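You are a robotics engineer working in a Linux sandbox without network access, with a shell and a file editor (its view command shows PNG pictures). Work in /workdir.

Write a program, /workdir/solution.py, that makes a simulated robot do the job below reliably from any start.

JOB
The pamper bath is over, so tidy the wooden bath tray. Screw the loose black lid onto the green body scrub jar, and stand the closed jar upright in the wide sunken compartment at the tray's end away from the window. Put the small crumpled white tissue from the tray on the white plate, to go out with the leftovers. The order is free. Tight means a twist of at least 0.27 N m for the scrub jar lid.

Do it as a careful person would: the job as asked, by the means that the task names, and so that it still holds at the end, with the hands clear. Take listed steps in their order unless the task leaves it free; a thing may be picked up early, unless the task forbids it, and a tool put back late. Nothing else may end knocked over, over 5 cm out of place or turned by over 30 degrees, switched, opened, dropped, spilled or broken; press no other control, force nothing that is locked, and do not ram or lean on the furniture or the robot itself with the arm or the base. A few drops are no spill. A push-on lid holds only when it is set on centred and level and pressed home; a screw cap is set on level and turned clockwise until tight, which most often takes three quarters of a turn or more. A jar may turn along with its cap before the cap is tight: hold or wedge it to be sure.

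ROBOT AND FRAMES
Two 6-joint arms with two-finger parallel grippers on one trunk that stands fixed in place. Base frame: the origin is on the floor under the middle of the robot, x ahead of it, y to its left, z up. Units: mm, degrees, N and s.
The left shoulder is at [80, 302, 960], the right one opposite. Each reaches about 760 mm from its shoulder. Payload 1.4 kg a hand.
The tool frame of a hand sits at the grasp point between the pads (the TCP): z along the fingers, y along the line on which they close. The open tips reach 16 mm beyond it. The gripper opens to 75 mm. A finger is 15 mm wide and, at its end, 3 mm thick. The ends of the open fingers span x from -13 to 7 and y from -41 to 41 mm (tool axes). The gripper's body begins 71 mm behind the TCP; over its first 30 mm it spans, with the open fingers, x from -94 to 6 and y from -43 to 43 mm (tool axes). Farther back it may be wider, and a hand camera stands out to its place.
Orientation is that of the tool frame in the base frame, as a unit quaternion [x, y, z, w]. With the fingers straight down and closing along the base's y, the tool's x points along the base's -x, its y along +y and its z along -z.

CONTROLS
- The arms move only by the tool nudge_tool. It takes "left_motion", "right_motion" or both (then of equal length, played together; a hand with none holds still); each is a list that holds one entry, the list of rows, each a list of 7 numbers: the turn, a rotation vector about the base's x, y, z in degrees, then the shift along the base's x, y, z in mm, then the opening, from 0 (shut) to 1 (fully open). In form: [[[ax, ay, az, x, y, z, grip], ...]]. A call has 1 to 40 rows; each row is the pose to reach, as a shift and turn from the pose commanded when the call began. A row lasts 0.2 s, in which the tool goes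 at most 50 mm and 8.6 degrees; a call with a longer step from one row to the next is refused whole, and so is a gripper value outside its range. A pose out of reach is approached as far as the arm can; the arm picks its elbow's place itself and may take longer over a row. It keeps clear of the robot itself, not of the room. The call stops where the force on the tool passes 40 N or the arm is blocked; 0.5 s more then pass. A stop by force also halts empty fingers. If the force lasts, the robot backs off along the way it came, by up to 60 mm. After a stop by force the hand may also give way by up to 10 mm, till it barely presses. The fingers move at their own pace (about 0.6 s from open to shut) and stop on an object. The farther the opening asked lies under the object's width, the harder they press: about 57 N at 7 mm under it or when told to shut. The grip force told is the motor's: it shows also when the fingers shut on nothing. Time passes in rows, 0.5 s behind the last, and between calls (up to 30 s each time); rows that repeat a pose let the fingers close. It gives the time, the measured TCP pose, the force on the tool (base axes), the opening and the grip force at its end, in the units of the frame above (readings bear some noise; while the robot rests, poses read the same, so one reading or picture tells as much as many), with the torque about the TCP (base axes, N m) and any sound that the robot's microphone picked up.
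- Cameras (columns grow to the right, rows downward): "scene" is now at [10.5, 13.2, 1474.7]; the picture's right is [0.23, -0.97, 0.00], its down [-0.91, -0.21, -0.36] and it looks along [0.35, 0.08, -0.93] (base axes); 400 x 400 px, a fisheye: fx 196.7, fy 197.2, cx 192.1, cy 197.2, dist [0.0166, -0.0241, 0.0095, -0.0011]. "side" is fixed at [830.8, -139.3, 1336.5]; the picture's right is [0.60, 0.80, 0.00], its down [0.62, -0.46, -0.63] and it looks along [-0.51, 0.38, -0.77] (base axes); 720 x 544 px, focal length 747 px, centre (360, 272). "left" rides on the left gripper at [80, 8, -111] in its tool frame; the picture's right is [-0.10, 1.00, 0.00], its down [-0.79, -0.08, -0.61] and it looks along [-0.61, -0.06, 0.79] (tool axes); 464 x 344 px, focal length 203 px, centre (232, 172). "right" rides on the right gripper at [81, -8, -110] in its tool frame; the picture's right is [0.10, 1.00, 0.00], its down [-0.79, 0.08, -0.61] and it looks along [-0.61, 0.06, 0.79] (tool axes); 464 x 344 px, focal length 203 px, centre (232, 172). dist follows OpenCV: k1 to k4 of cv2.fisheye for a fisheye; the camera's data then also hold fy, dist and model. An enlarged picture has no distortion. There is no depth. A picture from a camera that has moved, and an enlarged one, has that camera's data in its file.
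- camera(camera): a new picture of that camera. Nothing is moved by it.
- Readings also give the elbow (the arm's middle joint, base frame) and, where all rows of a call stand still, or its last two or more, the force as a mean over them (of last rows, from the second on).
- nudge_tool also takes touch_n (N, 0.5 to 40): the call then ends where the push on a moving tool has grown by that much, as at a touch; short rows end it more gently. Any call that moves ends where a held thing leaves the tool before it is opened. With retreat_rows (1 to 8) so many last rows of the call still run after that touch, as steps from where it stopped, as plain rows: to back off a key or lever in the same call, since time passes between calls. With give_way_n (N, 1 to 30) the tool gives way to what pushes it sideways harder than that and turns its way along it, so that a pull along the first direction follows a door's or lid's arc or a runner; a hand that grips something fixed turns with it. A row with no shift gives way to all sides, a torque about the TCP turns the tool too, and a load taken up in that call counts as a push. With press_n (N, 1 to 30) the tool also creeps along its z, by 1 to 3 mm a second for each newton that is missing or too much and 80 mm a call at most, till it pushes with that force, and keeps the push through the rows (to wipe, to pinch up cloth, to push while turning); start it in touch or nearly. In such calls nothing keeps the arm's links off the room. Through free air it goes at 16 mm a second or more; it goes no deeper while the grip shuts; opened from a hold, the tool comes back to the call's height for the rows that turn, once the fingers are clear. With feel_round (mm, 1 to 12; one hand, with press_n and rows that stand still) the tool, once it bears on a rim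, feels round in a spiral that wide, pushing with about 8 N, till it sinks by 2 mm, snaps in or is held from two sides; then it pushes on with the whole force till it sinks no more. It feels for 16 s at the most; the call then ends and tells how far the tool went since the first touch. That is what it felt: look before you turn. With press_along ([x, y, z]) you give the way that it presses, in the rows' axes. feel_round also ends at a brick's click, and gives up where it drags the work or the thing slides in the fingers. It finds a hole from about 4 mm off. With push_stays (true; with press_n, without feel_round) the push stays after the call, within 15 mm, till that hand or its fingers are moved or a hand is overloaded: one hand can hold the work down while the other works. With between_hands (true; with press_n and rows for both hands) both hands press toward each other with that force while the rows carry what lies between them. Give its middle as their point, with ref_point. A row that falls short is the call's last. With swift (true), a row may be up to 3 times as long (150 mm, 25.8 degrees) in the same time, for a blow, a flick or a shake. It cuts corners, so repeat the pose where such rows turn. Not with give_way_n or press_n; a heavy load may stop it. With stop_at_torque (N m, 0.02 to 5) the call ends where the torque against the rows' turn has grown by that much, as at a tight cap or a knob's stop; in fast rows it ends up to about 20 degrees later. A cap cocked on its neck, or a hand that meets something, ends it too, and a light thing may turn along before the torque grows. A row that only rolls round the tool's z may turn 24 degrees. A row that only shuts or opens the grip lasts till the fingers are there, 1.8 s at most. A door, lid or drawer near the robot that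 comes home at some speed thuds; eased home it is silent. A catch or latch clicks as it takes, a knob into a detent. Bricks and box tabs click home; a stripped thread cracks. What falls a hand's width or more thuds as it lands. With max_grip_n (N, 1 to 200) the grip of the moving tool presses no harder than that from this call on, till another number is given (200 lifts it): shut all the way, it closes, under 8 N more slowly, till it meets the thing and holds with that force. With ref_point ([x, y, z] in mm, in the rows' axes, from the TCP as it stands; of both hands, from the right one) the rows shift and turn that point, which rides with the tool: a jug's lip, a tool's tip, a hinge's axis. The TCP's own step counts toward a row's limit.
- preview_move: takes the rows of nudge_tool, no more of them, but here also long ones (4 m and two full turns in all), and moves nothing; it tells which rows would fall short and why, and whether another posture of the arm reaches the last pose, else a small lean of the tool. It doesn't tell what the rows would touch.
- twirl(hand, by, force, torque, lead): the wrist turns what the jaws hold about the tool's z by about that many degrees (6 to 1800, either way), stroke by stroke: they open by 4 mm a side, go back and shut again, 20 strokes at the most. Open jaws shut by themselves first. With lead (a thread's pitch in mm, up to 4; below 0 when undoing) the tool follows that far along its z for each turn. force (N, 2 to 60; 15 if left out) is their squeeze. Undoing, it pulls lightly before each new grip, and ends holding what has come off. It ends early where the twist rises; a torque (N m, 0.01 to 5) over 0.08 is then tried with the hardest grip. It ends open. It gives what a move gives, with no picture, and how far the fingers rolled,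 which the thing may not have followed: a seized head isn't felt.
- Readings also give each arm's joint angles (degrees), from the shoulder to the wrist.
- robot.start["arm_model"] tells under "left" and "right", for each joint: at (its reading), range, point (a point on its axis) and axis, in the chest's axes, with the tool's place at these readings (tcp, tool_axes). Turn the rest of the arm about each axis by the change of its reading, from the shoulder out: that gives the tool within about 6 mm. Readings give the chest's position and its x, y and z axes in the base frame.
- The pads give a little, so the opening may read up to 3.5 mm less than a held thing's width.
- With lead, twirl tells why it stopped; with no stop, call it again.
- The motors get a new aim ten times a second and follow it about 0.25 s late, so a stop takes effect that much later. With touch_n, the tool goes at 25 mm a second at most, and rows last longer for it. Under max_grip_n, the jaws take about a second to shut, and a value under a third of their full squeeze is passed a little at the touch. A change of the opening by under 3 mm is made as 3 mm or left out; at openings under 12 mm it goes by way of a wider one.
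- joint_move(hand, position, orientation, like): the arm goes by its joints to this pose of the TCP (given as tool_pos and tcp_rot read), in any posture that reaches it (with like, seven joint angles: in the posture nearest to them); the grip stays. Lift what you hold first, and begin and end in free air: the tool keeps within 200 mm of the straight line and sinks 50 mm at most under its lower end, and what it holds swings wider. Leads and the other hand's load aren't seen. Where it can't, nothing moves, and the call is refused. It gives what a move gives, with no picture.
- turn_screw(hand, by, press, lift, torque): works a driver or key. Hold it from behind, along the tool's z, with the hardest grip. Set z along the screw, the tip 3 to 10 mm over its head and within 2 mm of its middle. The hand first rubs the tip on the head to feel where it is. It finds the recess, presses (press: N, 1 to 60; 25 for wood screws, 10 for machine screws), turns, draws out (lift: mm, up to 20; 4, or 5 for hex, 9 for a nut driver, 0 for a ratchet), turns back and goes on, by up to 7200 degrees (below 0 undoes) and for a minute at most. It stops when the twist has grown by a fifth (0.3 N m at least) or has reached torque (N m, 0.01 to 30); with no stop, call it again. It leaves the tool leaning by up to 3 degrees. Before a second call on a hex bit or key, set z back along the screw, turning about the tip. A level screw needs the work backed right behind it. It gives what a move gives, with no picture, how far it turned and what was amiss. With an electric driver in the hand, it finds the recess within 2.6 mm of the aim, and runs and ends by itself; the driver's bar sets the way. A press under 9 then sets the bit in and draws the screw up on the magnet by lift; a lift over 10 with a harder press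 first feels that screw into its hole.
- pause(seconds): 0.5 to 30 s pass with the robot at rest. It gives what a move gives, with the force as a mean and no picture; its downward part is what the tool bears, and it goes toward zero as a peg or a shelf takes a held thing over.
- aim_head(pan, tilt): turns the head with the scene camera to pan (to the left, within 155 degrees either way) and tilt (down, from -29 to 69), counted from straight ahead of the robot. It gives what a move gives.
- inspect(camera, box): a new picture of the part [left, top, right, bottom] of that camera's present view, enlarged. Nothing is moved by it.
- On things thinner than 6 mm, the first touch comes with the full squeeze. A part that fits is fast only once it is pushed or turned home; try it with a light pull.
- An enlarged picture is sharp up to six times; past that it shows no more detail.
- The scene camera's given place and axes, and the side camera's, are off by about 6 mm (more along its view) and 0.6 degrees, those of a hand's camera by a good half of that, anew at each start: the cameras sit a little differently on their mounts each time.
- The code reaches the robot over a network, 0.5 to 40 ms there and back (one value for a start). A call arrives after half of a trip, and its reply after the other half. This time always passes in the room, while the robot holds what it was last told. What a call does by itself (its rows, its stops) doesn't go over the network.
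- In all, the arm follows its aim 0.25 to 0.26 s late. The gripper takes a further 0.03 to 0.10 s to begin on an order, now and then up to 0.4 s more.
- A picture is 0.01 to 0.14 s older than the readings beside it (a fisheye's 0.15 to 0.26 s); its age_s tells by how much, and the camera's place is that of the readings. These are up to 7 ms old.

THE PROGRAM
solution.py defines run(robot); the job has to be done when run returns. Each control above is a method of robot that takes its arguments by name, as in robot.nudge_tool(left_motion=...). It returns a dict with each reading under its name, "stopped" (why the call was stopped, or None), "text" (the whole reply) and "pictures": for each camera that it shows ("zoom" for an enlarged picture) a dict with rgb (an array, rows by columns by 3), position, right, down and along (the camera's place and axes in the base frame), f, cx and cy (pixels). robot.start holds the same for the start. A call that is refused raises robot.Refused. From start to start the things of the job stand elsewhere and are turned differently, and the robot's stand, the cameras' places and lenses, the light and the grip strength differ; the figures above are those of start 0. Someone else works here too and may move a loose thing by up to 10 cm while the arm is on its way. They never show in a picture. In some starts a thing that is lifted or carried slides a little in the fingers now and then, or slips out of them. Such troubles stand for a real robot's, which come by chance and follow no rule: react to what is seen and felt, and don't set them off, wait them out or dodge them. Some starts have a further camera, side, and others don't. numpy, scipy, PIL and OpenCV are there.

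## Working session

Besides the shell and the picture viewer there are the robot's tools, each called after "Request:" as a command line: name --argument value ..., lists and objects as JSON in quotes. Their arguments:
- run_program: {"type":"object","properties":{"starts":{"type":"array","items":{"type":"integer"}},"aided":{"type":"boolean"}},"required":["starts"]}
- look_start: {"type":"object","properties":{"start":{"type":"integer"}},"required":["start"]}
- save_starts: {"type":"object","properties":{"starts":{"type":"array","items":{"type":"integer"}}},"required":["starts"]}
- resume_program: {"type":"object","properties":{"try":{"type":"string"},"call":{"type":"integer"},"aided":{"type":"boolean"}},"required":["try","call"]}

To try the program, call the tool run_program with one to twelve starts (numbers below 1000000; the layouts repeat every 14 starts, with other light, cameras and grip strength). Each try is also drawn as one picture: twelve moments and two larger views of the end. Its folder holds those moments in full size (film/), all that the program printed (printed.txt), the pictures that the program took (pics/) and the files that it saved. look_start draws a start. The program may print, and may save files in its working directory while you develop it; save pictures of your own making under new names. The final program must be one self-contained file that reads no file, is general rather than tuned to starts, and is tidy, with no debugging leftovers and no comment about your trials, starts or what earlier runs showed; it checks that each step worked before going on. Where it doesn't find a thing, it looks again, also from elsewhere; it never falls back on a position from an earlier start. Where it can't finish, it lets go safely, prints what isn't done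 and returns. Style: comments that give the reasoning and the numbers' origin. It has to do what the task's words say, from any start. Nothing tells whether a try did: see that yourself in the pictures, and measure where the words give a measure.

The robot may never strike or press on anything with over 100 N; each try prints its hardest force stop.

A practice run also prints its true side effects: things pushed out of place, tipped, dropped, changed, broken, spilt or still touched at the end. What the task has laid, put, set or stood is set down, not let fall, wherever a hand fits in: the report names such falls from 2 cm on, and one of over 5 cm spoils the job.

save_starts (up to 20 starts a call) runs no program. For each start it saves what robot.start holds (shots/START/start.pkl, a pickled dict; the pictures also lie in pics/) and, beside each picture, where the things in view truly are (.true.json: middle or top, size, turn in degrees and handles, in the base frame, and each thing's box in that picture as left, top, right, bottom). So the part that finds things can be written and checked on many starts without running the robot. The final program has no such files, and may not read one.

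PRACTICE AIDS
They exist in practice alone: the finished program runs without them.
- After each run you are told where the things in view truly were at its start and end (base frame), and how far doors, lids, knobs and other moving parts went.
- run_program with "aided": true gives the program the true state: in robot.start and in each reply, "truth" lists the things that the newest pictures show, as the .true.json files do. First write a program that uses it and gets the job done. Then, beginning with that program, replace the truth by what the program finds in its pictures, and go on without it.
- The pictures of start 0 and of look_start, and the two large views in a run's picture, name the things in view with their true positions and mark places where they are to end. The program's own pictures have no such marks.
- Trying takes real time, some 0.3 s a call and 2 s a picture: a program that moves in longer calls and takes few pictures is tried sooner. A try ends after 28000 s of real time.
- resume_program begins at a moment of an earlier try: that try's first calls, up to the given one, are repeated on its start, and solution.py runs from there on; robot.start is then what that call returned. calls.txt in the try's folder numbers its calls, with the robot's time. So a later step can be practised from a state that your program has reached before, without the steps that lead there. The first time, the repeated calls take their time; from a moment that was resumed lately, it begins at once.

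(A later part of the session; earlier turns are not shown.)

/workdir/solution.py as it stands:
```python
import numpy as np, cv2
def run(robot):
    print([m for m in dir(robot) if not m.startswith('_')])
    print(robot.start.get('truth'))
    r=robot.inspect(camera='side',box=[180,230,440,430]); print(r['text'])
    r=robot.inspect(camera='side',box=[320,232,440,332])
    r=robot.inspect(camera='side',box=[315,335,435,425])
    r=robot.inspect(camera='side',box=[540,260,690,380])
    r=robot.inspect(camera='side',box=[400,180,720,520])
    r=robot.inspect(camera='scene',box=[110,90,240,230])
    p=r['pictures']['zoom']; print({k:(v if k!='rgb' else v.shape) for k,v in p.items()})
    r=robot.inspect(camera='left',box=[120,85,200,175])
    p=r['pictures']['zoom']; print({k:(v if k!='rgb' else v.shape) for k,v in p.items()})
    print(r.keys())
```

Request:
run_program --starts '[0]' --aided true

```text
start 0: the program ran to its end; ended at 0 s after 7 calls; force stops 0; side effects: none; picture: runs/002_start0/film.png
truly, at the start (base frame, mm): body scrub jar middle [399.0, 214.0, 629.0], turned -152.0 degrees; bath tray's end compartment top [368.0, 99.0, 570.0], turned -45.0 degrees; crumpled tissue middle [594.0, 436.0, 604.0], turned -15.0 degrees; snack plate middle [573.0, 273.0, 598.0], turned -45.0 degrees; scrub jar lid middle [481.0, 141.0, 595.0], turned -45.0 degrees; crumpled wrapper middle [560.0, 399.0, 599.0], turned -35.0 degrees; orange slice middle [651.0, 404.0, 733.0], turned -52.0 degrees; wine glass middle [662.0, 416.0, 697.0], turned -45.0 degrees; lime slice middle [662.0, 416.0, 721.0], turned -50.0 degrees; cheese slice middle [606.0, 235.0, 606.0], turned -33.0 degrees; chocolate bar middle [621.0, 306.0, 604.0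], turned -56.0 degrees; cheese slice middle [605.0, 236.0, 602.0], turned -38.0 degrees; bath tray middle [590.0, 321.0, 580.0], turned -45.0 degrees
truly, at the end (base frame, mm): body scrub jar middle [399.0, 214.0, 629.0], turned -152.0 degrees; bath tray's end compartment top [368.0, 99.0, 570.0], turned -45.0 degrees; crumpled tissue middle [594.0, 436.0, 604.0], turned -15.0 degrees; snack plate middle [573.0, 273.0, 598.0], turned -45.0 degrees; scrub jar lid middle [481.0, 141.0, 595.0], turned -45.0 degrees; crumpled wrapper middle [560.0, 399.0, 599.0], turned -35.0 degrees; orange slice middle [651.0, 404.0, 733.0], turned -52.0 degrees; wine glass middle [662.0, 416.0, 697.0], turned -45.0 degrees; lime slice middle [662.0, 416.0, 721.0], turned -50.0 degrees; cheese slice middle [606.0, 235.0, 606.0], turned -33.0 degrees; chocolate bar middle [621.0, 306.0, 604.0], turned -56.0 degrees; cheese slice middle [605.0, 236.0, 602.0], turned -38.0 degrees; bath tray middle [590.0, 321.0, 580.0], turned -45.0 degrees
'Refused', 'start']
[{'name': 'body scrub jar', 'centre': [399.0, 214.0, 629.0], 'size': [74.0, 72.0, 82.0], 'yaw': -152.0, 'tilt': 0, 'foot_top_z': [588.0, 670.0]}, {'name': "bath tray's end compartment", 'top': [368.0, 99.0, 570.0], 'size': [170.0, 72.0], 'yaw': -45.0}, {'name': 'crumpled tissue', 'centre': [594.0, 436.0, 604.0], 'size': [42.0, 30.0, 32.0], 'yaw': -15.0, 'tilt': 0, 'foot_top_z': [588.0, 620.0]}, {'name': 'snack plate', 'centre': [573.0, 273.0, 598.0], 'size': [194.0, 194.0, 21.0], 'yaw': -45.0, 'tilt': 0, 'foot_top_z': [588.0, 609.0]}, {'name': 'scrub jar lid', 'centre': [481.0, 141.0, 595.0], 'size': [75.0, 75.0, 14.0], 'yaw': -45.0, 'tilt': 0, 'foot_top_z': [588.0, 602.0]}, {'name': 'crumpled wrapper', 'centre': [560.0, 399.0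, 599.0], 'size': [58.0, 50.0, 22.0], 'yaw': -35.0, 'tilt': 0, 'foot_top_z': [588.0, 610.0]}, {'name': 'orange slice', 'centre': [651.0, 404.0, 733.0], 'size': [54.0, 54.0, 10.0], 'yaw': -52.0, 'tilt': 32, 'foot_top_z': [713.0, 754.0]}, {'name': 'wine glass', 'centre': [662.0, 416.0, 697.0], 'size': [94.0, 92.0, 218.0], 'yaw': -45.0, 'tilt': 0, 'foot_top_z': [588.0, 806.0]}, {'name': 'lime slice', 'centre': [662.0, 416.0, 721.0], 'size': [64.0, 64.0, 10.0], 'yaw': -50.0, 'tilt': 55, 'foot_top_z': [688.0, 755.0]}, {'name': 'cheese slice', 'centre': [606.0, 235.0, 606.0], 'size': [45.0, 84.0, 4.0], 'yaw': -33.0, 'tilt': 14, 'foot_top_z': [597.0, 616.0]}, {'name': 'chocolate bar', 'centre': [621.0, 306.0, 604.0], 'size': [62.0, 26.0, 11.0], 'yaw': -56.0, 'tilt': 31, 'foot_top_z': [593.0, 616.0]}, {'name': 'cheese slice', 'centre': [605.0, 236.0, 602.0], 'size': [45.0, 84.0, 4.0], 'yaw': -38.0, 'tilt': 14, 'foot_top_z': [593.0, 610.0]}, {'name': 'bath tray', 'centre': [590.0, 321.0, 580.0], 'size': [234.0, 804.0, 40.0], 'yaw': -45.0, 'tilt': 0, 'foot_top_z': [560.0, 600.0]}]
2.72 times; it has an f, cx and cy of its own
{'position': array([  10.5,   13.2, 1474.7]), 'right': array([ 0.2276, -0.9738,  0.    ]), 'down': array([-0.9076, -0.2121, -0.3624]), 'along': array([ 0.3528,  0.0825, -0.932 ]), 'f': 485.8, 'cx': 253.2, 'cy': 313.3, 'age_s': 0.221, 'rgb': (400, 400, 3)}
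{'position': array([255.8, 338.6, 960.2]), 'right': array([ 0.1085,  0.9941, -0.0092]), 'down': array([ 0.7944, -0.0811,  0.6018]), 'along': array([ 0.5976, -0.0727, -0.7986]), 'f': 776.6, 'cx': 507.2, 'cy': 332.5, 'age_s': 0.019, 'rgb': (344, 464, 3)}
dict_keys(['stopped', 'text', '3.82 times; it has an f, cx and cy of its own', 'truth', 'pictures'])
```

```bash
cd /workdir; ls -R runs/002_start0; cat runs/002_start0/calls.txt; python3 - <<'E'
import cv2,numpy as np,glob
fs=sorted(glob.glob('/workdir/runs/002_start0/pics/*zoom*.png'));print(fs)
def g(f):
    im=cv2.imread(f); im=(255*(im/255.)**0.55).astype(np.uint8); return im
ims=[g(f) for f in fs]
cv2.imwrite('/workdir/v.png',np.vstack([np.hstack(ims[0:2]),np.hstack(ims[2:4])]))
cv2.imwrite('/workdir/v2.png',ims[4])
E
```

```text
runs/002_start0:
calls.txt
film
film.png
pics
printed.txt
solution.py

runs/002_start0/film:
00_0s.png
01_0s.png
02_0s.png
03_0s.png
04_0s.png
05_0s.png
06_0s.png
07_0s.png
08_0s.png
09_0s.png
10_0s.png
11_0s.png

runs/002_start0/pics:
000_left.json
000_left.png
000_right.json
000_right.png
000_scene.json
000_scene.png
000_side.json
000_side.png
001_zoom.json
001_zoom.png
002_zoom.json
002_zoom.png
003_zoom.json
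003_zoom.png
004_zoom.json
004_zoom.png
005_zoom.json
005_zoom.png
006_zoom.json
006_zoom.png
007_zoom.json
007_zoom.png
1 0.1 s inspect
2 0.1 s inspect
3 0.1 s inspect
4 0.1 s inspect
5 0.1 s inspect
6 0.2 s inspect
7 0.2 s inspect
['/workdir/runs/002_start0/pics/001_zoom.png', '/workdir/runs/002_start0/pics/002_zoom.png', '/workdir/runs/002_start0/pics/003_zoom.png', '/workdir/runs/002_start0/pics/004_zoom.png', '/workdir/runs/002_start0/pics/005_zoom.png', '/workdir/runs/002_start0/pics/006_zoom.png', '/workdir/runs/002_start0/pics/007_zoom.png']
```

View /workdir/v.png

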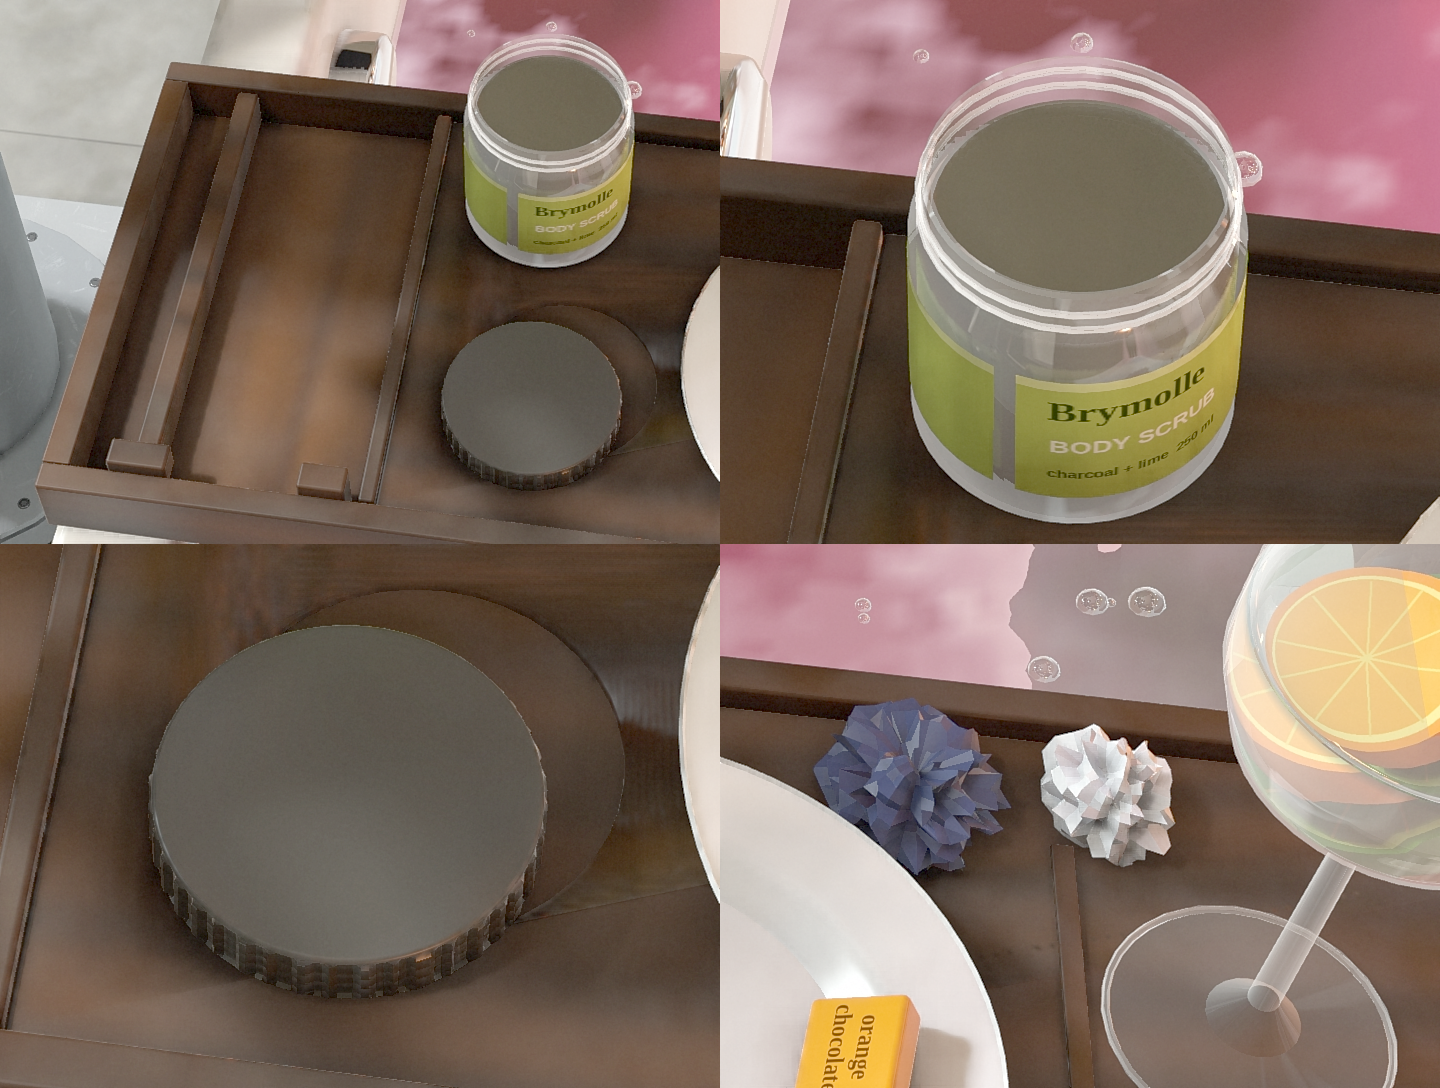

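View /workdir/v2.png

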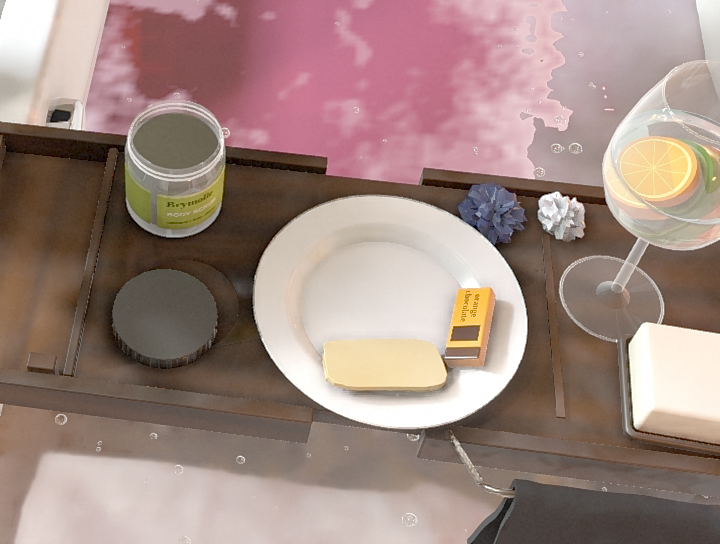

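```bash
cd /workdir; mkdir -p dev; cat > dev/lib.py <<'E'
import numpy as np, cv2, os, pickle
from scipy.spatial.transform import Rotation as Rot
np.set_printoptions(precision=1,suppress=True,linewidth=160)
def tool_R(heading, lean=0.0):
    """heading: azimuth of -tool x; lean: tool z swung toward the heading"""
    return Rot.from_euler('z',heading,degrees=True)*Rot.from_euler('y',180-lean,degrees=True)
class Arm:
    def __init__(s,robot,hand):
        s.r=robot; s.h=hand; s.last=robot.start; s.grip=1.0 if s.last[hand+'_grip_width']>70 else 0.0
    def __getitem__(s,k): return np.array(s.last[s.h+'_'+k])
    @property
    def p(s): return s['tool_pos']
    @property
    def R(s): return Rot.from_quat(s['tcp_rot'])
    def rows(s,rows,**k):
        s.last=s.r.nudge_tool(**{s.h+'_motion':[[list(map(float,r)) for r in rows]]},**k); s.grip=rows[-1][6]; return s.last
    def by(s,d=(0,0,0),rv=(0,0,0),grip=None,step=30,astep=7,hold=0,**k):
        d=np.array(d,float); rv=np.array(rv,float); g=s.grip if grip is None else grip
        n=max(1,int(np.ceil(max(np.linalg.norm(d)/step,np.linalg.norm(rv)/astep))))
        rows=[[*(rv*i/n),*(d*i/n),g] for i in range(1,n+1)]
        return s.rows(rows+[rows[-1]]*hold,**k)
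    def to(s,p,R=None,**k):
        rv=(0,0,0) if R is None else (R*s.R.inv()).as_rotvec(degrees=True)
        return s.by(np.array(p)-s.p,rv,**k)
    def show(s,tag=''):
        print(tag,'t',s.last['time_s'],'p',s.p,'eul',(s.R*tool_R(0).inv()).as_rotvec(degrees=True),'F',s['ft_force'],'T',s['ft_torque'].tolist(),'w',s['grip_width'],s['grip_force'],'q',s['joint angles'],s.last['stopped'] or '')
def tr(rep,*names):
    for t in rep.get('truth',[]):
        if any(n in t['name'] for n in names): print('    ',t['name'],t.get('centre'),t.get('yaw'),t.get('tilt'),t.get('foot_top_z'),{k:v for k,v in t.items() if k not in('name','centre','yaw','tilt','foot_top_z','size','top')} or '')
E
cat > dev/e1.py <<'E'
def run(robot):
    print(os.getcwd())
    L=Arm(robot,'left'); Rr=Arm(robot,'right')
    Rr.to([300,-200,880]); Rr.show(); print(Rr.last['text']); print(list(Rr.last['pictures']))
    L.to([420,200,760],tool_R(-45)); L.show()
    L.to([420,200,760],tool_R(-45)); L.show()
    robot.inspect(camera='side',box=[230,0,600,280])
    robot.inspect(camera='left',box=[80,100,380,320])
    L.to([420,200,760],tool_R(45)); L.show()
    robot.inspect(camera='side',box=[230,0,600,280])
    L.by(grip=0); L.show()
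    robot.inspect(camera='left',box=[80,100,380,320])
E
cat > mk <<'E'
#!/bin/bash
cd /workdir; cat dev/lib.py dev/$1.py > solution.py
E
chmod +x mk; ./mk e1
cat > mont.py <<'E'
import cv2,numpy as np,sys,glob
# usage: mont.py cols width gamma files...
cols=int(sys.argv[1]); W=int(sys.argv[2]); g=float(sys.argv[3]); fs=sys.argv[4:]
ims=[]
for f in fs:
    im=cv2.imread(f); im=(255*(im/255.)**g).astype(np.uint8)
    im=cv2.resize(im,(W,int(W*im.shape[0]/im.shape[1])),interpolation=cv2.INTER_AREA)
    cv2.putText(im,f.split('/')[-1][:-4],(3,12),0,0.4,(0,255,255),1); ims.append(im)
H=max(i.shape[0] for i in ims)
ims=[np.vstack([i,np.zeros((H-i.shape[0],W,3),np.uint8)]) for i in ims]
while len(ims)%cols: ims.append(np.zeros_like(ims[0]))
cv2.imwrite('/workdir/v.png',np.vstack([np.hstack(ims[i:i+cols]) for i in range(0,len(ims),cols)]))
E
```

```text
(no output)
```

Request:
run_program --starts '[0]'

```text
start 0: the program ran to its end; ended at 9 s after 9 calls; force stops 0; side effects: none; picture: runs/003_start0/film.png
truly, at the start (base frame, mm): body scrub jar middle [399.0, 214.0, 629.0], turned -152.0 degrees; bath tray's end compartment top [368.0, 99.0, 570.0], turned -45.0 degrees; crumpled tissue middle [594.0, 436.0, 604.0], turned -15.0 degrees; snack plate middle [573.0, 273.0, 598.0], turned -45.0 degrees; scrub jar lid middle [481.0, 141.0, 595.0], turned -45.0 degrees; crumpled wrapper middle [560.0, 399.0, 599.0], turned -35.0 degrees; orange slice middle [651.0, 404.0, 733.0], turned -52.0 degrees; wine glass middle [662.0, 416.0, 697.0], turned -45.0 degrees; lime slice middle [662.0, 416.0, 721.0], turned -50.0 degrees; cheese slice middle [606.0, 235.0, 606.0], turned -33.0 degrees; chocolate bar middle [621.0, 306.0, 604.0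], turned -56.0 degrees; cheese slice middle [605.0, 236.0, 602.0], turned -38.0 degrees; bath tray middle [590.0, 321.0, 580.0], turned -45.0 degrees
truly, at the end (base frame, mm): body scrub jar middle [399.0, 214.0, 629.0], turned -152.0 degrees; bath tray's end compartment top [368.0, 99.0, 570.0], turned -45.0 degrees; crumpled tissue middle [594.0, 436.0, 604.0], turned -15.0 degrees; snack plate middle [573.0, 273.0, 598.0], turned -45.0 degrees; scrub jar lid middle [481.0, 141.0, 595.0], turned -45.0 degrees; cheese slice middle [606.0, 235.0, 606.0], turned -33.0 degrees; cheese slice middle [605.0, 236.0, 602.0], turned -38.0 degrees; chocolate bar middle [621.0, 306.0, 604.0], turned -56.0 degrees; crumpled wrapper middle [560.0, 399.0, 599.0], turned -35.0 degrees; bath tray middle [590.0, 321.0, 580.0], turned -45.0 degrees; orange slice middle [651.0, 404.0, 733.0], turned -52.0 degrees; wine glass middle [662.0, 416.0, 697.0], turned -45.0 degrees; lime slice middle [662.0, 416.0, 721.0], turned -50.0 degrees; make-up cloth middle [779.0, 233.0, 647.0], its own corners [[742.0, 191.0, 594.0], [825.0, 272.0, 603.0], [813.0, 270.0, 591.0], [727.0, 193.0, 597.0]], 12% lying open; wire book rest middle [781.0, 269.0, 667.0], turned to -0.0 degrees (shut 0.0, open 35.0); soap bar middle [752.0, 397.0, 610.0], turned -48.0 degrees
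truly, parts that move: wire book rest turns from 0 (shut) to 35 (open) degrees: -0 at the start, -0 to -0 on the way, -0 at the end
/workdir/runs/003_start0
 t 2.0 p [ 302.8 -199.5  879.2] eul [0.1 0.2 0.1] F [ 3.   2.9 -1.5] T [-0.04, -0.04, -0.07] w 75.0 0.1 q [ 19.2  11.5   0.  115.4  53.2  89.8  19.1] 
time_s: 2.0
left_tool_pos: [333.1, 328.8, 848.5]
left_tcp_rot: [0.006, 1.0, -0.004, -0.007]
left_ft_force: [-0.2, 0.6, -0.7]
left_ft_torque: [-0.02, -0.02, -0.01]
left_grip_width: 75.0
left_grip_force: 0.1
left_joint angles: [-5.3, 18.0, 0.0, 114.9, 47.9, 89.6, -6.0]
left_elbow: [161.0, 309.2, 1211.0]
right_tool_pos: [302.8, -199.5, 879.2]
right_tcp_rot: [-0.001, 1.0, 0.001, -0.002]
right_ft_force: [3.0, 2.9, -1.5]
right_ft_torque: [-0.04, -0.04, -0.07]
right_grip_width: 75.0
right_grip_force: 0.1
right_joint angles: [19.2, 11.5, 0.0, 115.4, 53.2, 89.8, 19.1]
right_elbow: [129.0, -276.1, 1219.0]
right joints allow a turn about the tool's z of: [100.0, -140.0]
chest position: [-0.1, 0.0, 960.1]
chest axes: [[1.0, 0.0, 0.0], [0.0, 1.0, 0.0], [0.0, 0.0, 1.0]]
head pan, tilt: [13.2, 68.8]
[]
 t 3.9 p [416.6 200.1 763.2] eul [ -0.2   0.1 -44.5] F [-4.6  1.9  0.9] T [0.01, 0.03, 0.04] w 75.0 0.1 q [ 18.5  44.2   0.   94.9  41.1  89.8 -26. ] 
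 t 4.6 p [420.7 199.5 759.8] eul [ -0.1  -0.1 -45.2] F [-4.5  2.   1.3] T [-0.01, 0.04, 0.04] w 75.0 0.2 q [ 18.5  45.1   0.   94.1  40.7  89.8 -26.7] 
 t 7.9 p [420.8 199.1 753.1] eul [ 0.7  0.7 44.2] F [ 5.  -1.5 -1.1] T [0.03, 0.04, -0.02] w 75.0 0.1 q [10.3 44.2  0.  97.8 39.  90.2 54.4] 
 t 9.0 p [420.4 199.5 753. ] eul [ 0.8  0.7 44.3] F [ 0.4 -1.8 -1.7] T [-0.02, -0.04, -0.04] w 0.0 40.2 q [10.2 44.2  0.  97.7 39.1 90.2 54.5]
```

```bash
cd /workdir; ls runs/003_start0/pics; python3 mont.py 2 720 0.5 runs/003_start0/pics/*zoom.png
```

```text
000_left.json
000_left.png
000_right.json
000_right.png
000_scene.json
000_scene.png
000_side.json
000_side.png
004_zoom.json
004_zoom.png
005_zoom.json
005_zoom.png
008_zoom.json
008_zoom.png
010_zoom.json
010_zoom.png
```

View /workdir/v.png

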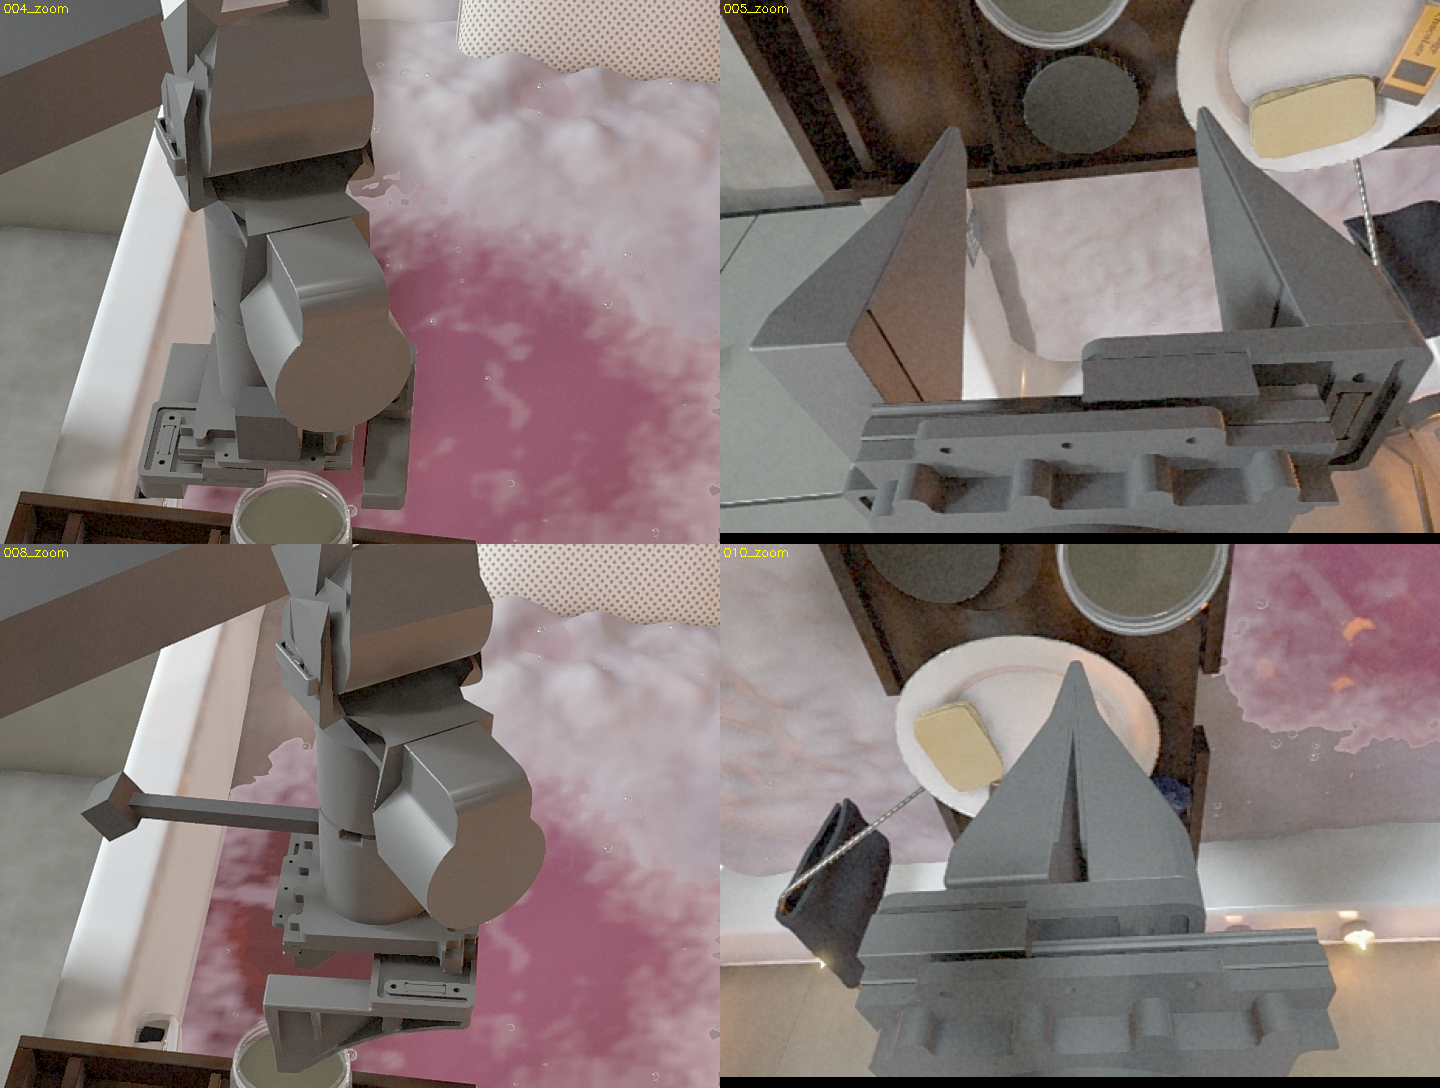

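View /workdir/runs/003_start0/film.png

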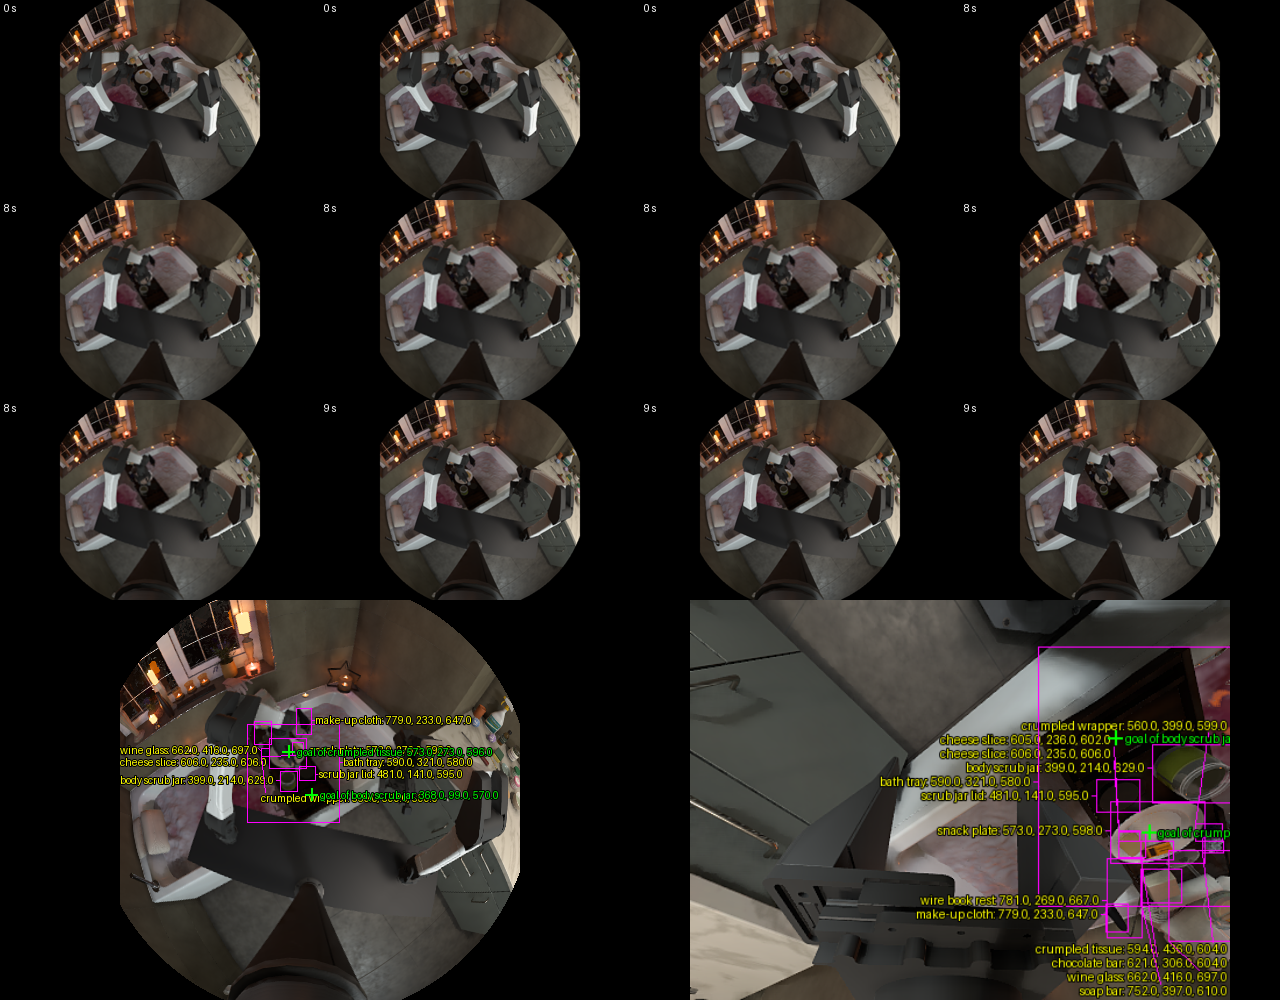

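```bash
cd /workdir; cat > dev/e2.py <<'E'
def run(robot):
    L=Arm(robot,'left'); Rr=Arm(robot,'right')
    Rr.to([300,-200,880])
    T={t['name']:t for t in robot.start['truth']}
    c=np.array(T["bath tray's end compartment"]['top'])
    o=c-[368,99,570]
    log=[]
    def shot(tag):
        ps=[robot.camera(camera='left')['pictures']['left']]
        ps.append(robot.inspect(camera='left',box=[116,40,348,212])['pictures']['zoom'])
        log.append((tag,{k:v for k,v in L.last.items() if k!='pictures'},ps))
    for i,(p,h,l) in enumerate([([440,220,800],0,0),([440,220,740],0,0),([440,220,740],-60,0),([440,220,740],-115,0),([440,220,740],-60,0),([440,220,740],0,0),([440,220,740],45,0),([440,220,740],90,0),([440,220,740],45,0),([440,220,740],0,0),([470,200,740],-20,25),([400,200,740],-20,-20)]):
        L.to(np.array(p)+o*0.5,tool_R(h,l)); L.show(str(i)); shot(i)
    pickle.dump((robot.start,log),open('log.pkl','wb'))
E
./mk e2
```

```text
(no output)
```

Request:
run_program --starts '[0,3,5]' --aided true

```text
start 0: the program ran to its end; ended at 25 s after 37 calls; force stops 0; side effects: none; picture: runs/004_start0/film.png
truly, at the start (base frame, mm): body scrub jar middle [399.0, 214.0, 629.0], turned -152.0 degrees; bath tray's end compartment top [368.0, 99.0, 570.0], turned -45.0 degrees; crumpled tissue middle [594.0, 436.0, 604.0], turned -15.0 degrees; snack plate middle [573.0, 273.0, 598.0], turned -45.0 degrees; scrub jar lid middle [481.0, 141.0, 595.0], turned -45.0 degrees; crumpled wrapper middle [560.0, 399.0, 599.0], turned -35.0 degrees; orange slice middle [651.0, 404.0, 733.0], turned -52.0 degrees; wine glass middle [662.0, 416.0, 697.0], turned -45.0 degrees; lime slice middle [662.0, 416.0, 721.0], turned -50.0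 degrees; cheese slice middle [606.0, 235.0, 606.0], turned -33.0 degrees; chocolate bar middle [621.0, 306.0, 604.0], turned -56.0 degrees; cheese slice middle [605.0, 236.0, 602.0], turned -38.0 degrees; bath tray middle [590.0, 321.0, 580.0], turned -45.0 degrees
truly, at the end (base frame, mm): body scrub jar middle [399.0, 214.0, 629.0], turned -152.0 degrees; bath tray's end compartment top [368.0, 99.0, 570.0], turned -45.0 degrees; crumpled tissue middle [594.0, 436.0, 604.0], turned -15.0 degrees; snack plate middle [573.0, 273.0, 598.0], turned -45.0 degrees; scrub jar lid middle [481.0, 141.0, 595.0], turned -45.0 degrees; cheese slice middle [606.0, 235.0, 606.0], turned -33.0 degrees; cheese slice middle [605.0, 236.0, 602.0], turned -38.0 degrees; chocolate bar middle [621.0, 306.0, 604.0], turned -56.0 degrees; crumpled wrapper middle [560.0, 399.0, 599.0], turned -35.0 degrees; bath tray middle [590.0, 321.0, 580.0], turned -45.0 degrees; orange slice middle [651.0, 404.0, 733.0], turned -52.0 degrees; wine glass middle [662.0, 416.0, 697.0], turned -45.0 degrees; lime slice middle [662.0, 416.0, 721.0], turned -50.0 degrees; make-up cloth middle [779.0, 233.0, 647.0], its own corners [[742.0, 191.0, 594.0], [825.0, 272.0, 603.0], [813.0, 270.0, 591.0], [727.0, 193.0, 597.0]], 12% lying open; wire book rest middle [781.0, 269.0, 667.0], turned to -0.0 degrees (shut 0.0, open 35.0); soap bar middle [752.0, 397.0, 610.0], turned -48.0 degrees
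truly, parts that move: wire book rest turns from 0 (shut) to 35 (open) degrees: -0 at the start, -0 to -0 on the way, -0 at the end
0 t 3.7 p [439.4 220.6 802.6] eul [-0.2 -0.2 -0.3] F [-8.   2.4  0.1] T [-0.02, -0.05, -0.08] w 75.0 0.1 q [10.6 43.6  0.  85.6 50.6 89.8 10.2] 
1 t 4.8 p [443.5 219.4 743.2] eul [-0.1 -0.2  0.1] F [-2.1  1.   0.8] T [0.03, 0.05, -0.07] w 75.0 0.1 q [10.6 51.1  0.  86.9 41.7 89.9 10.8] 
2 t 7.2 p [434.6 221.5 729.7] eul [  0.4   0.8 -59.3] F [ 5.6 -1.5 -2.5] T [-0.01, 0.07, 0.08] w 75.0 0.1 q [ 16.5  49.9   0.   93.4  37.3  90.4 -42.9] 
3 t 9.3 p [441.1 220.6 741. ] eul [  -0.4   -0.1 -115. ] F [ 4.3 -1.7 -3.5] T [0.01, 0.02, 0.07] w 75.0 0.0 q [ 18.   42.6   0.  104.5  33.1  89.6 -97. ] 
4 t 11.6 p [442.1 215.7 746.3] eul [  0.6  -0.8 -61.1] F [-0.9 -0.6  0.3] T [0.01, -0.1, 0.0] w 75.0 0.1 q [ 17.1  47.7   0.   92.8  38.6  90.4 -44. ] 
5 t 13.9 p [441.8 221.9 740.6] eul [-0.3 -0.3 -0.1] F [ 0.  -0.1  1.9] T [0.03, 0.05, -0.03] w 75.0 0.0 q [10.3 51.   0.  87.9 40.8 89.7 10.2] 
6 t 15.9 p [434.4 220.  732.5] eul [ 0.1  1.5 45. ] F [ 5.  -0.5 -1. ] T [0.02, 0.02, -0.04] w 75.0 0.1 q [ 6.6 49.2  0.  94.1 38.  89.4 51.6] 
7 t 17.8 p [441.5 219.5 740.3] eul [ 0.4 -0.4 90.3] F [ 2.3 -1.8 -1. ] T [-0.09, 0.1, -0.04] w 75.0 0.0 q [  5.7  42.8   0.  104.1  33.1  90.5  96. ] 
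8 t 19.8 p [442.9 222.1 746.7] eul [-0.6 -0.8 46. ] F [-3.1  0.2  1.5] T [0.09, -0.04, 0.1] w 75.0 0.1 q [ 6.3 46.6  0.  94.8 37.6 89.9 52.3] 
9 t 21.8 p [439.2 219.8 739.6] eul [ 0.   0.  -0.1] F [-2.1  2.   1.3] T [0.0, -0.03, 0.05] w 75.0 0.1 q [10.7 51.   0.  88.2 40.8 90.  10.7] 
10 t 23.3 p [467.8 201.5 733.8] eul [ -3.8 -23.8 -19.6] F [ 6.3 -0.3 -2.8] T [0.04, 0.09, 0.05] w 75.0 0.1 q [ 13.3  41.2   0.  110.6   4.4  87.6  -6.2] 
11 t 25.3 p [402.4 198.1 745.7] eul [  2.7  18.8 -20.6] F [-6.4  2.6  0.6] T [-0.03, -0.02, -0.03] w 75.0 0.0 q [17.2 62.9  0.  69.6 66.3 90.5 -3.5]

start 3: the program ran to its end; ended at 26 s after 37 calls; force stops 0; side effects: none; picture: runs/004_start3/film.png
truly, at the start (base frame, mm): body scrub jar middle [448.0, 166.0, 629.0], turned -51.0 degrees; bath tray's end compartment top [403.0, 64.0, 570.0], turned -45.0 degrees; crumpled tissue middle [629.0, 400.0, 604.0], turned -15.0 degrees; snack plate middle [608.0, 238.0, 598.0], turned -45.0 degrees; scrub jar lid middle [516.0, 106.0, 595.0], turned -45.0 degrees; orange slice middle [687.0, 369.0, 733.0], turned -52.0 degrees; wine glass middle [697.0, 380.0, 697.0], turned -45.0 degrees; lime slice middle [698.0, 381.0, 721.0], turned -50.0 degrees; crumpled wrapper middle [595.0, 363.0, 599.0], turned -35.0 degrees; orange slice middle [708.0, 390.0, 722.0], turned -44.0 degrees; chocolate bar middle [656.0, 270.0, 604.0], turned -56.0 degrees; bath tray middle [625.0, 286.0, 580.0], turned -45.0 degrees
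truly, at the end (base frame, mm): body scrub jar middle [448.0, 166.0, 629.0], turned -51.0 degrees; bath tray's end compartment top [403.0, 64.0, 570.0], turned -45.0 degrees; crumpled tissue middle [629.0, 400.0, 604.0], turned -15.0 degrees; snack plate middle [608.0, 238.0, 598.0], turned -45.0 degrees; scrub jar lid middle [516.0, 106.0, 595.0], turned -45.0 degrees; cheese slice middle [642.0, 200.0, 606.0], turned -33.0 degrees; cheese slice middle [640.0, 201.0, 602.0], turned -38.0 degrees; chocolate bar middle [656.0, 270.0, 604.0], turned -56.0 degrees; crumpled wrapper middle [595.0, 363.0, 599.0], turned -35.0 degrees; bath tray middle [625.0, 286.0, 580.0], turned -45.0 degrees; orange slice middle [687.0, 369.0, 733.0], turned -52.0 degrees; wine glass middle [697.0, 380.0, 697.0], turned -45.0 degrees; lime slice middle [698.0, 381.0, 721.0], turned -50.0 degrees; orange slice middle [708.0, 390.0, 722.0], turned -44.0 degrees; make-up cloth middle [814.0, 197.0, 647.0], its own corners [[778.0, 156.0, 594.0], [860.0, 237.0, 603.0], [848.0, 234.0, 591.0], [762.0, 157.0, 597.0]], 12% lying open; wire book rest middle [817.0, 233.0, 667.0], turned to -0.0 degrees (shut 0.0, open 35.0)
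truly, parts that move: wire book rest turns from 0 (shut) to 35 (open) degrees: -0 at the start, -0 to -0 on the way, -0 at the end
0 t 4.5 p [457.6 202.7 803.6] eul [-0.3 -0.2 -0.1] F [-9.1  1.7  0.8] T [-0.05, -0.04, -0.09] w 75.1 0.0 q [12.3 48.1  0.  77.2 54.4 89.8 12.3] 
1 t 5.7 p [459.7 202.  741.8] eul [ 0.  -0.5 -0.1] F [-5.1  2.1  2.6] T [-0.12, -0.05, -0.07] w 75.1 0.2 q [12.5 54.9  0.  79.7 44.9 90.1 12.4] 
2 t 8.1 p [452.2 204.6 728.6] eul [  0.2   1.4 -59.3] F [ 0.5 -0.7 -1.8] T [-0.05, -0.02, 0.05] w 75.1 0.0 q [ 18.   54.5   0.   84.5  42.3  90.5 -41.4] 
3 t 10.2 p [459.2 203.2 741.3] eul [  -0.7   -0.1 -114.7] F [ 4.1 -1.1 -2.2] T [0.05, 0.03, 0.06] w 75.1 0.0 q [ 19.5  46.3   0.   96.9  37.   89.5 -95.3] 
4 t 12.4 p [458.3 197.8 747.4] eul [  0.4  -1.1 -60.9] F [-4.9  0.5  1.2] T [-0.07, -0.06, -0.03] w 75.1 0.1 q [ 18.6  51.4   0.   85.2  42.3  90.2 -42.3] 
5 t 14.7 p [459.6 204.1 741.4] eul [ 0.2  0.1 -0.2] F [-1.3 -0.6  1.2] T [0.01, 0.02, -0.03] w 75.1 0.0 q [12.3 55.4  0.  78.9 45.8 90.2 12.1] 
6 t 16.7 p [453.2 203.4 730.8] eul [ 0.4  1.2 44.9] F [ 4.1 -1.2 -3. ] T [0.07, -0.02, -0.07] w 75.1 0.1 q [ 8.7 52.9  0.  86.9 41.3 89.8 53.6] 
7 t 18.6 p [457.7 200.9 740.6] eul [-0.1 -0.1 90.2] F [ 4.7 -0.8 -1.9] T [-0.06, 0.03, -0.03] w 75.1 0.0 q [ 7.9 45.7  0.  98.6 35.6 90.  98. ] 
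8 t 20.6 p [461.1 206.1 747.9] eul [-0.5 -0.9 45.7] F [-8.2  2.6  2.6] T [0.04, -0.06, -0.01] w 75.1 0.1 q [ 8.2 50.1  0.  87.6 41.2 90.1 54. ] 
9 t 22.6 p [457.5 201.7 740.4] eul [-0.  -0.1  0.3] F [-0.2  0.8  0.9] T [0.01, 0.01, -0.01] w 75.1 0.0 q [12.5 55.   0.  79.9 45.  90.  12.9] 
10 t 24.2 p [484.6 183.3 731.2] eul [ -3.6 -23.5 -19.9] F [ 3.5  0.5 -0.6] T [0.03, 0.07, -0.03] w 75.1 0.0 q [ 15.3  44.7   0.  104.1   7.5  88.6  -4.6] 
11 t 26.2 p [419.9 180.6 749.2] eul [  2.7  18.7 -20.2] F [-10.3   4.    2.3] T [-0.05, -0.01, -0.01] w 75.1 0.0 q [18.5 68.1  0.  58.1 72.6 89.9 -1.9]

start 5: the program ran to its end; ended at 25 s after 37 calls; force stops 0; side effects: none; picture: runs/004_start5/film.png
truly, at the start (base frame, mm): body scrub jar middle [466.0, 151.0, 629.0], turned 169.0 degrees; bath tray's end compartment top [438.0, 28.0, 570.0], turned -45.0 degrees; crumpled tissue middle [665.0, 365.0, 604.0], turned -15.0 degrees; snack plate middle [643.0, 202.0, 598.0], turned -45.0 degrees; scrub jar lid middle [552.0, 71.0, 595.0], turned -45.0 degrees; orange slice middle [722.0, 334.0, 733.0], turned -52.0 degrees; crumpled wrapper middle [631.0, 328.0, 599.0], turned -35.0 degrees; wine glass middle [733.0, 345.0, 697.0], turned -45.0 degrees; lime slice middle [733.0, 346.0, 721.0], turned -50.0 degrees; cheese slice middle [677.0, 165.0, 606.0], turned -33.0 degrees; chocolate bar middle [691.0, 235.0, 604.0], turned -56.0 degrees; cheese slice middle [675.0, 165.0, 602.0], turned -38.0 degrees
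truly, at the end (base frame, mm): body scrub jar middle [466.0, 151.0, 629.0], turned 169.0 degrees; bath tray's end compartment top [438.0, 28.0, 570.0], turned -45.0 degrees; crumpled tissue middle [665.0, 365.0, 604.0], turned -15.0 degrees; snack plate middle [643.0, 202.0, 598.0], turned -45.0 degrees; scrub jar lid middle [552.0, 71.0, 595.0], turned -45.0 degrees; cheese slice middle [677.0, 165.0, 606.0], turned -33.0 degrees; cheese slice middle [675.0, 165.0, 602.0], turned -38.0 degrees; crumpled wrapper middle [631.0, 328.0, 599.0], turned -35.0 degrees; chocolate bar middle [691.0, 235.0, 604.0], turned -56.0 degrees; bath tray middle [660.0, 250.0, 580.0], turned -45.0 degrees; orange slice middle [722.0, 334.0, 733.0], turned -52.0 degrees; wine glass middle [733.0, 345.0, 697.0], turned -45.0 degrees; lime slice middle [733.0, 346.0, 721.0], turned -50.0 degrees; wire book rest middle [852.0, 198.0, 667.0], turned to -0.0 degrees (shut 0.0, open 35.0); make-up cloth middle [849.0, 162.0, 647.0], its own corners [[813.0, 120.0, 594.0], [895.0, 201.0, 603.0], [883.0, 199.0, 591.0], [797.0, 122.0, 597.0]], 12% lying open; soap bar middle [822.0, 326.0, 610.0], turned -48.0 degrees
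truly, parts that move: wire book rest turns from 0 (shut) to 35 (open) degrees: -0 at the start, -0 to -0 on the way, -0 at the end
0 t 3.5 p [476.  188.8 803.9] eul [-0.2 -0.7 -0. ] F [-10.2   4.2   1.1] T [-0.01, -0.08, -0.06] w 75.1 0.0 q [13.6 52.5  0.  68.7 58.  90.  13.6] 
1 t 4.6 p [476.2 183.1 743.8] eul [ 0.  -0.1 -0.1] F [-3.6  2.1  1.4] T [0.05, 0.06, -0.03] w 75.1 0.1 q [14.3 59.4  0.  70.2 50.3 90.  14.1] 
2 t 7.0 p [469.4 185.2 726.3] eul [  0.1   1.7 -59.5] F [-0.7  0.4 -0.6] T [0.03, -0.02, 0.05] w 75.1 0.1 q [ 19.6  59.6   0.   74.8  47.2  90.4 -39.9] 
3 t 9.1 p [476.7 183.3 740.6] eul [  -0.4   -0.1 -115.1] F [ 5.1 -1.7 -1.8] T [0.04, -0.01, 0.05] w 75.1 0.2 q [ 21.3  50.4   0.   89.2  40.6  89.6 -93.8] 
4 t 11.2 p [476.7 178.9 748.3] eul [  0.7  -1.3 -60.9] F [-4.5  0.5  1.4] T [-0.07, 0.0, -0.08] w 75.1 0.0 q [ 20.2  55.8   0.   76.2  46.7  90.5 -40.8] 
5 t 13.7 p [475.8 186.1 741.8] eul [-0.1  0.1 -0. ] F [-9.5  1.3  2.3] T [0.06, -0.08, -0.08] w 75.1 0.0 q [13.9 59.6  0.  70.4 50.1 89.9 13.9] 
6 t 15.6 p [470.6 184.9 729.7] eul [ 0.2  0.8 44.8] F [ 5.3 -2.  -2.8] T [0.0, 0.06, -0.05] w 75.1 0.1 q [10.7 56.7  0.  79.6 44.5 89.8 55.5] 
7 t 17.5 p [476.2 184.6 740.4] eul [ 0.1 -0.3 90.3] F [ 2.9  0.1 -1.4] T [-0.03, 0.12, -0.06] w 75.1 0.0 q [  9.9  49.3   0.   91.3  39.4  90.3 100.2] 
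8 t 19.5 p [478.4 187.8 748.8] eul [-0.8 -0.8 45.8] F [-5.1  1.4  0.1] T [0.05, -0.03, 0.07] w 75.1 0.1 q [10.1 53.9  0.  79.8 45.2 89.8 55.9] 
9 t 21.5 p [476.6 181.6 740.4] eul [ 0.2 -0.2  0.5] F [ 0.7  0.2 -0.1] T [-0.05, 0.01, 0.01] w 75.1 0.0 q [14.5 60.   0.  70.  49.8 90.2 14.9] 
10 t 23.1 p [500.9 169.1 729.3] eul [ -3.4 -23.4 -19.8] F [ 1.3  0.1 -1.7] T [0.05, 0.06, 0.04] w 75.1 0.1 q [16.6 48.2  0.  97.6 10.7 89.3 -3.4] 
11 t 25.2 p [439.1 161.6 749.2] eul [  2.7  18.3 -20.2] F [ 6.  -0.7 -0.5] T [0.0, 0.03, -0.05] w 75.1 0.0 q [19.9 75.8  0.  42.  80.5 89.5 -0.7]
```

```bash
cd /workdir; cat > dev/an.py <<'E'
import numpy as np, cv2, pickle, sys
from scipy.spatial.transform import Rotation as Rot
from scipy.optimize import least_squares
np.set_printoptions(precision=2,suppress=True,linewidth=160)
def M(p): return np.array([p['right'],p['down'],p['along']],float)
def proj(p,X):
    c=(np.asarray(X,float)-p['position'])@M(p).T
    return c[...,:2]/c[...,2:]*p['f']+[p['cx'],p['cy']]
def circ(c,r,n=90):
    a=np.linspace(0,2*np.pi,n,endpoint=False)
    return np.array(c)+np.c_[r*np.cos(a),r*np.sin(a),0*a]
def gam(im,g=0.5): return (255*(im/255.)**g).astype(np.uint8)
def bgr(p,g=0.5): return np.ascontiguousarray(gam(p['rgb'],g)[...,::-1])
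def dots(im,uv,col=(0,255,0)):
    for u,v in uv:
        if 0<=u<im.shape[1]-1 and 0<=v<im.shape[0]-1: im[int(v),int(u)]=col
def grid(ims,cols,f='/workdir/v.png'):
    ims=list(ims)
    while len(ims)%cols: ims.append(np.zeros_like(ims[0]))
    cv2.imwrite(f,np.vstack([np.hstack(ims[i:i+cols]) for i in range(0,len(ims),cols)]))
E
python3 - <<'E'
import sys; sys.path.insert(0,'/workdir/dev')
from an import *
st,log=pickle.load(open('/workdir/runs/004_start3/log.pkl','rb'))
T={t['name']:t for t in st['truth']}
ims=[]
for tag,rep,ps in log[:4]+log[6:8]+log[9:]:
    p=ps[0]; im=bgr(p)
    for n,r,z in(('snack plate',97,609),('scrub jar lid',37.5,602),('body scrub jar',34,670)):
        dots(im,proj(p,circ([*T[n]['centre'][:2],z],r)))
    ims.append(im)
grid(ims,3)
E
```

```text
(no output)
```

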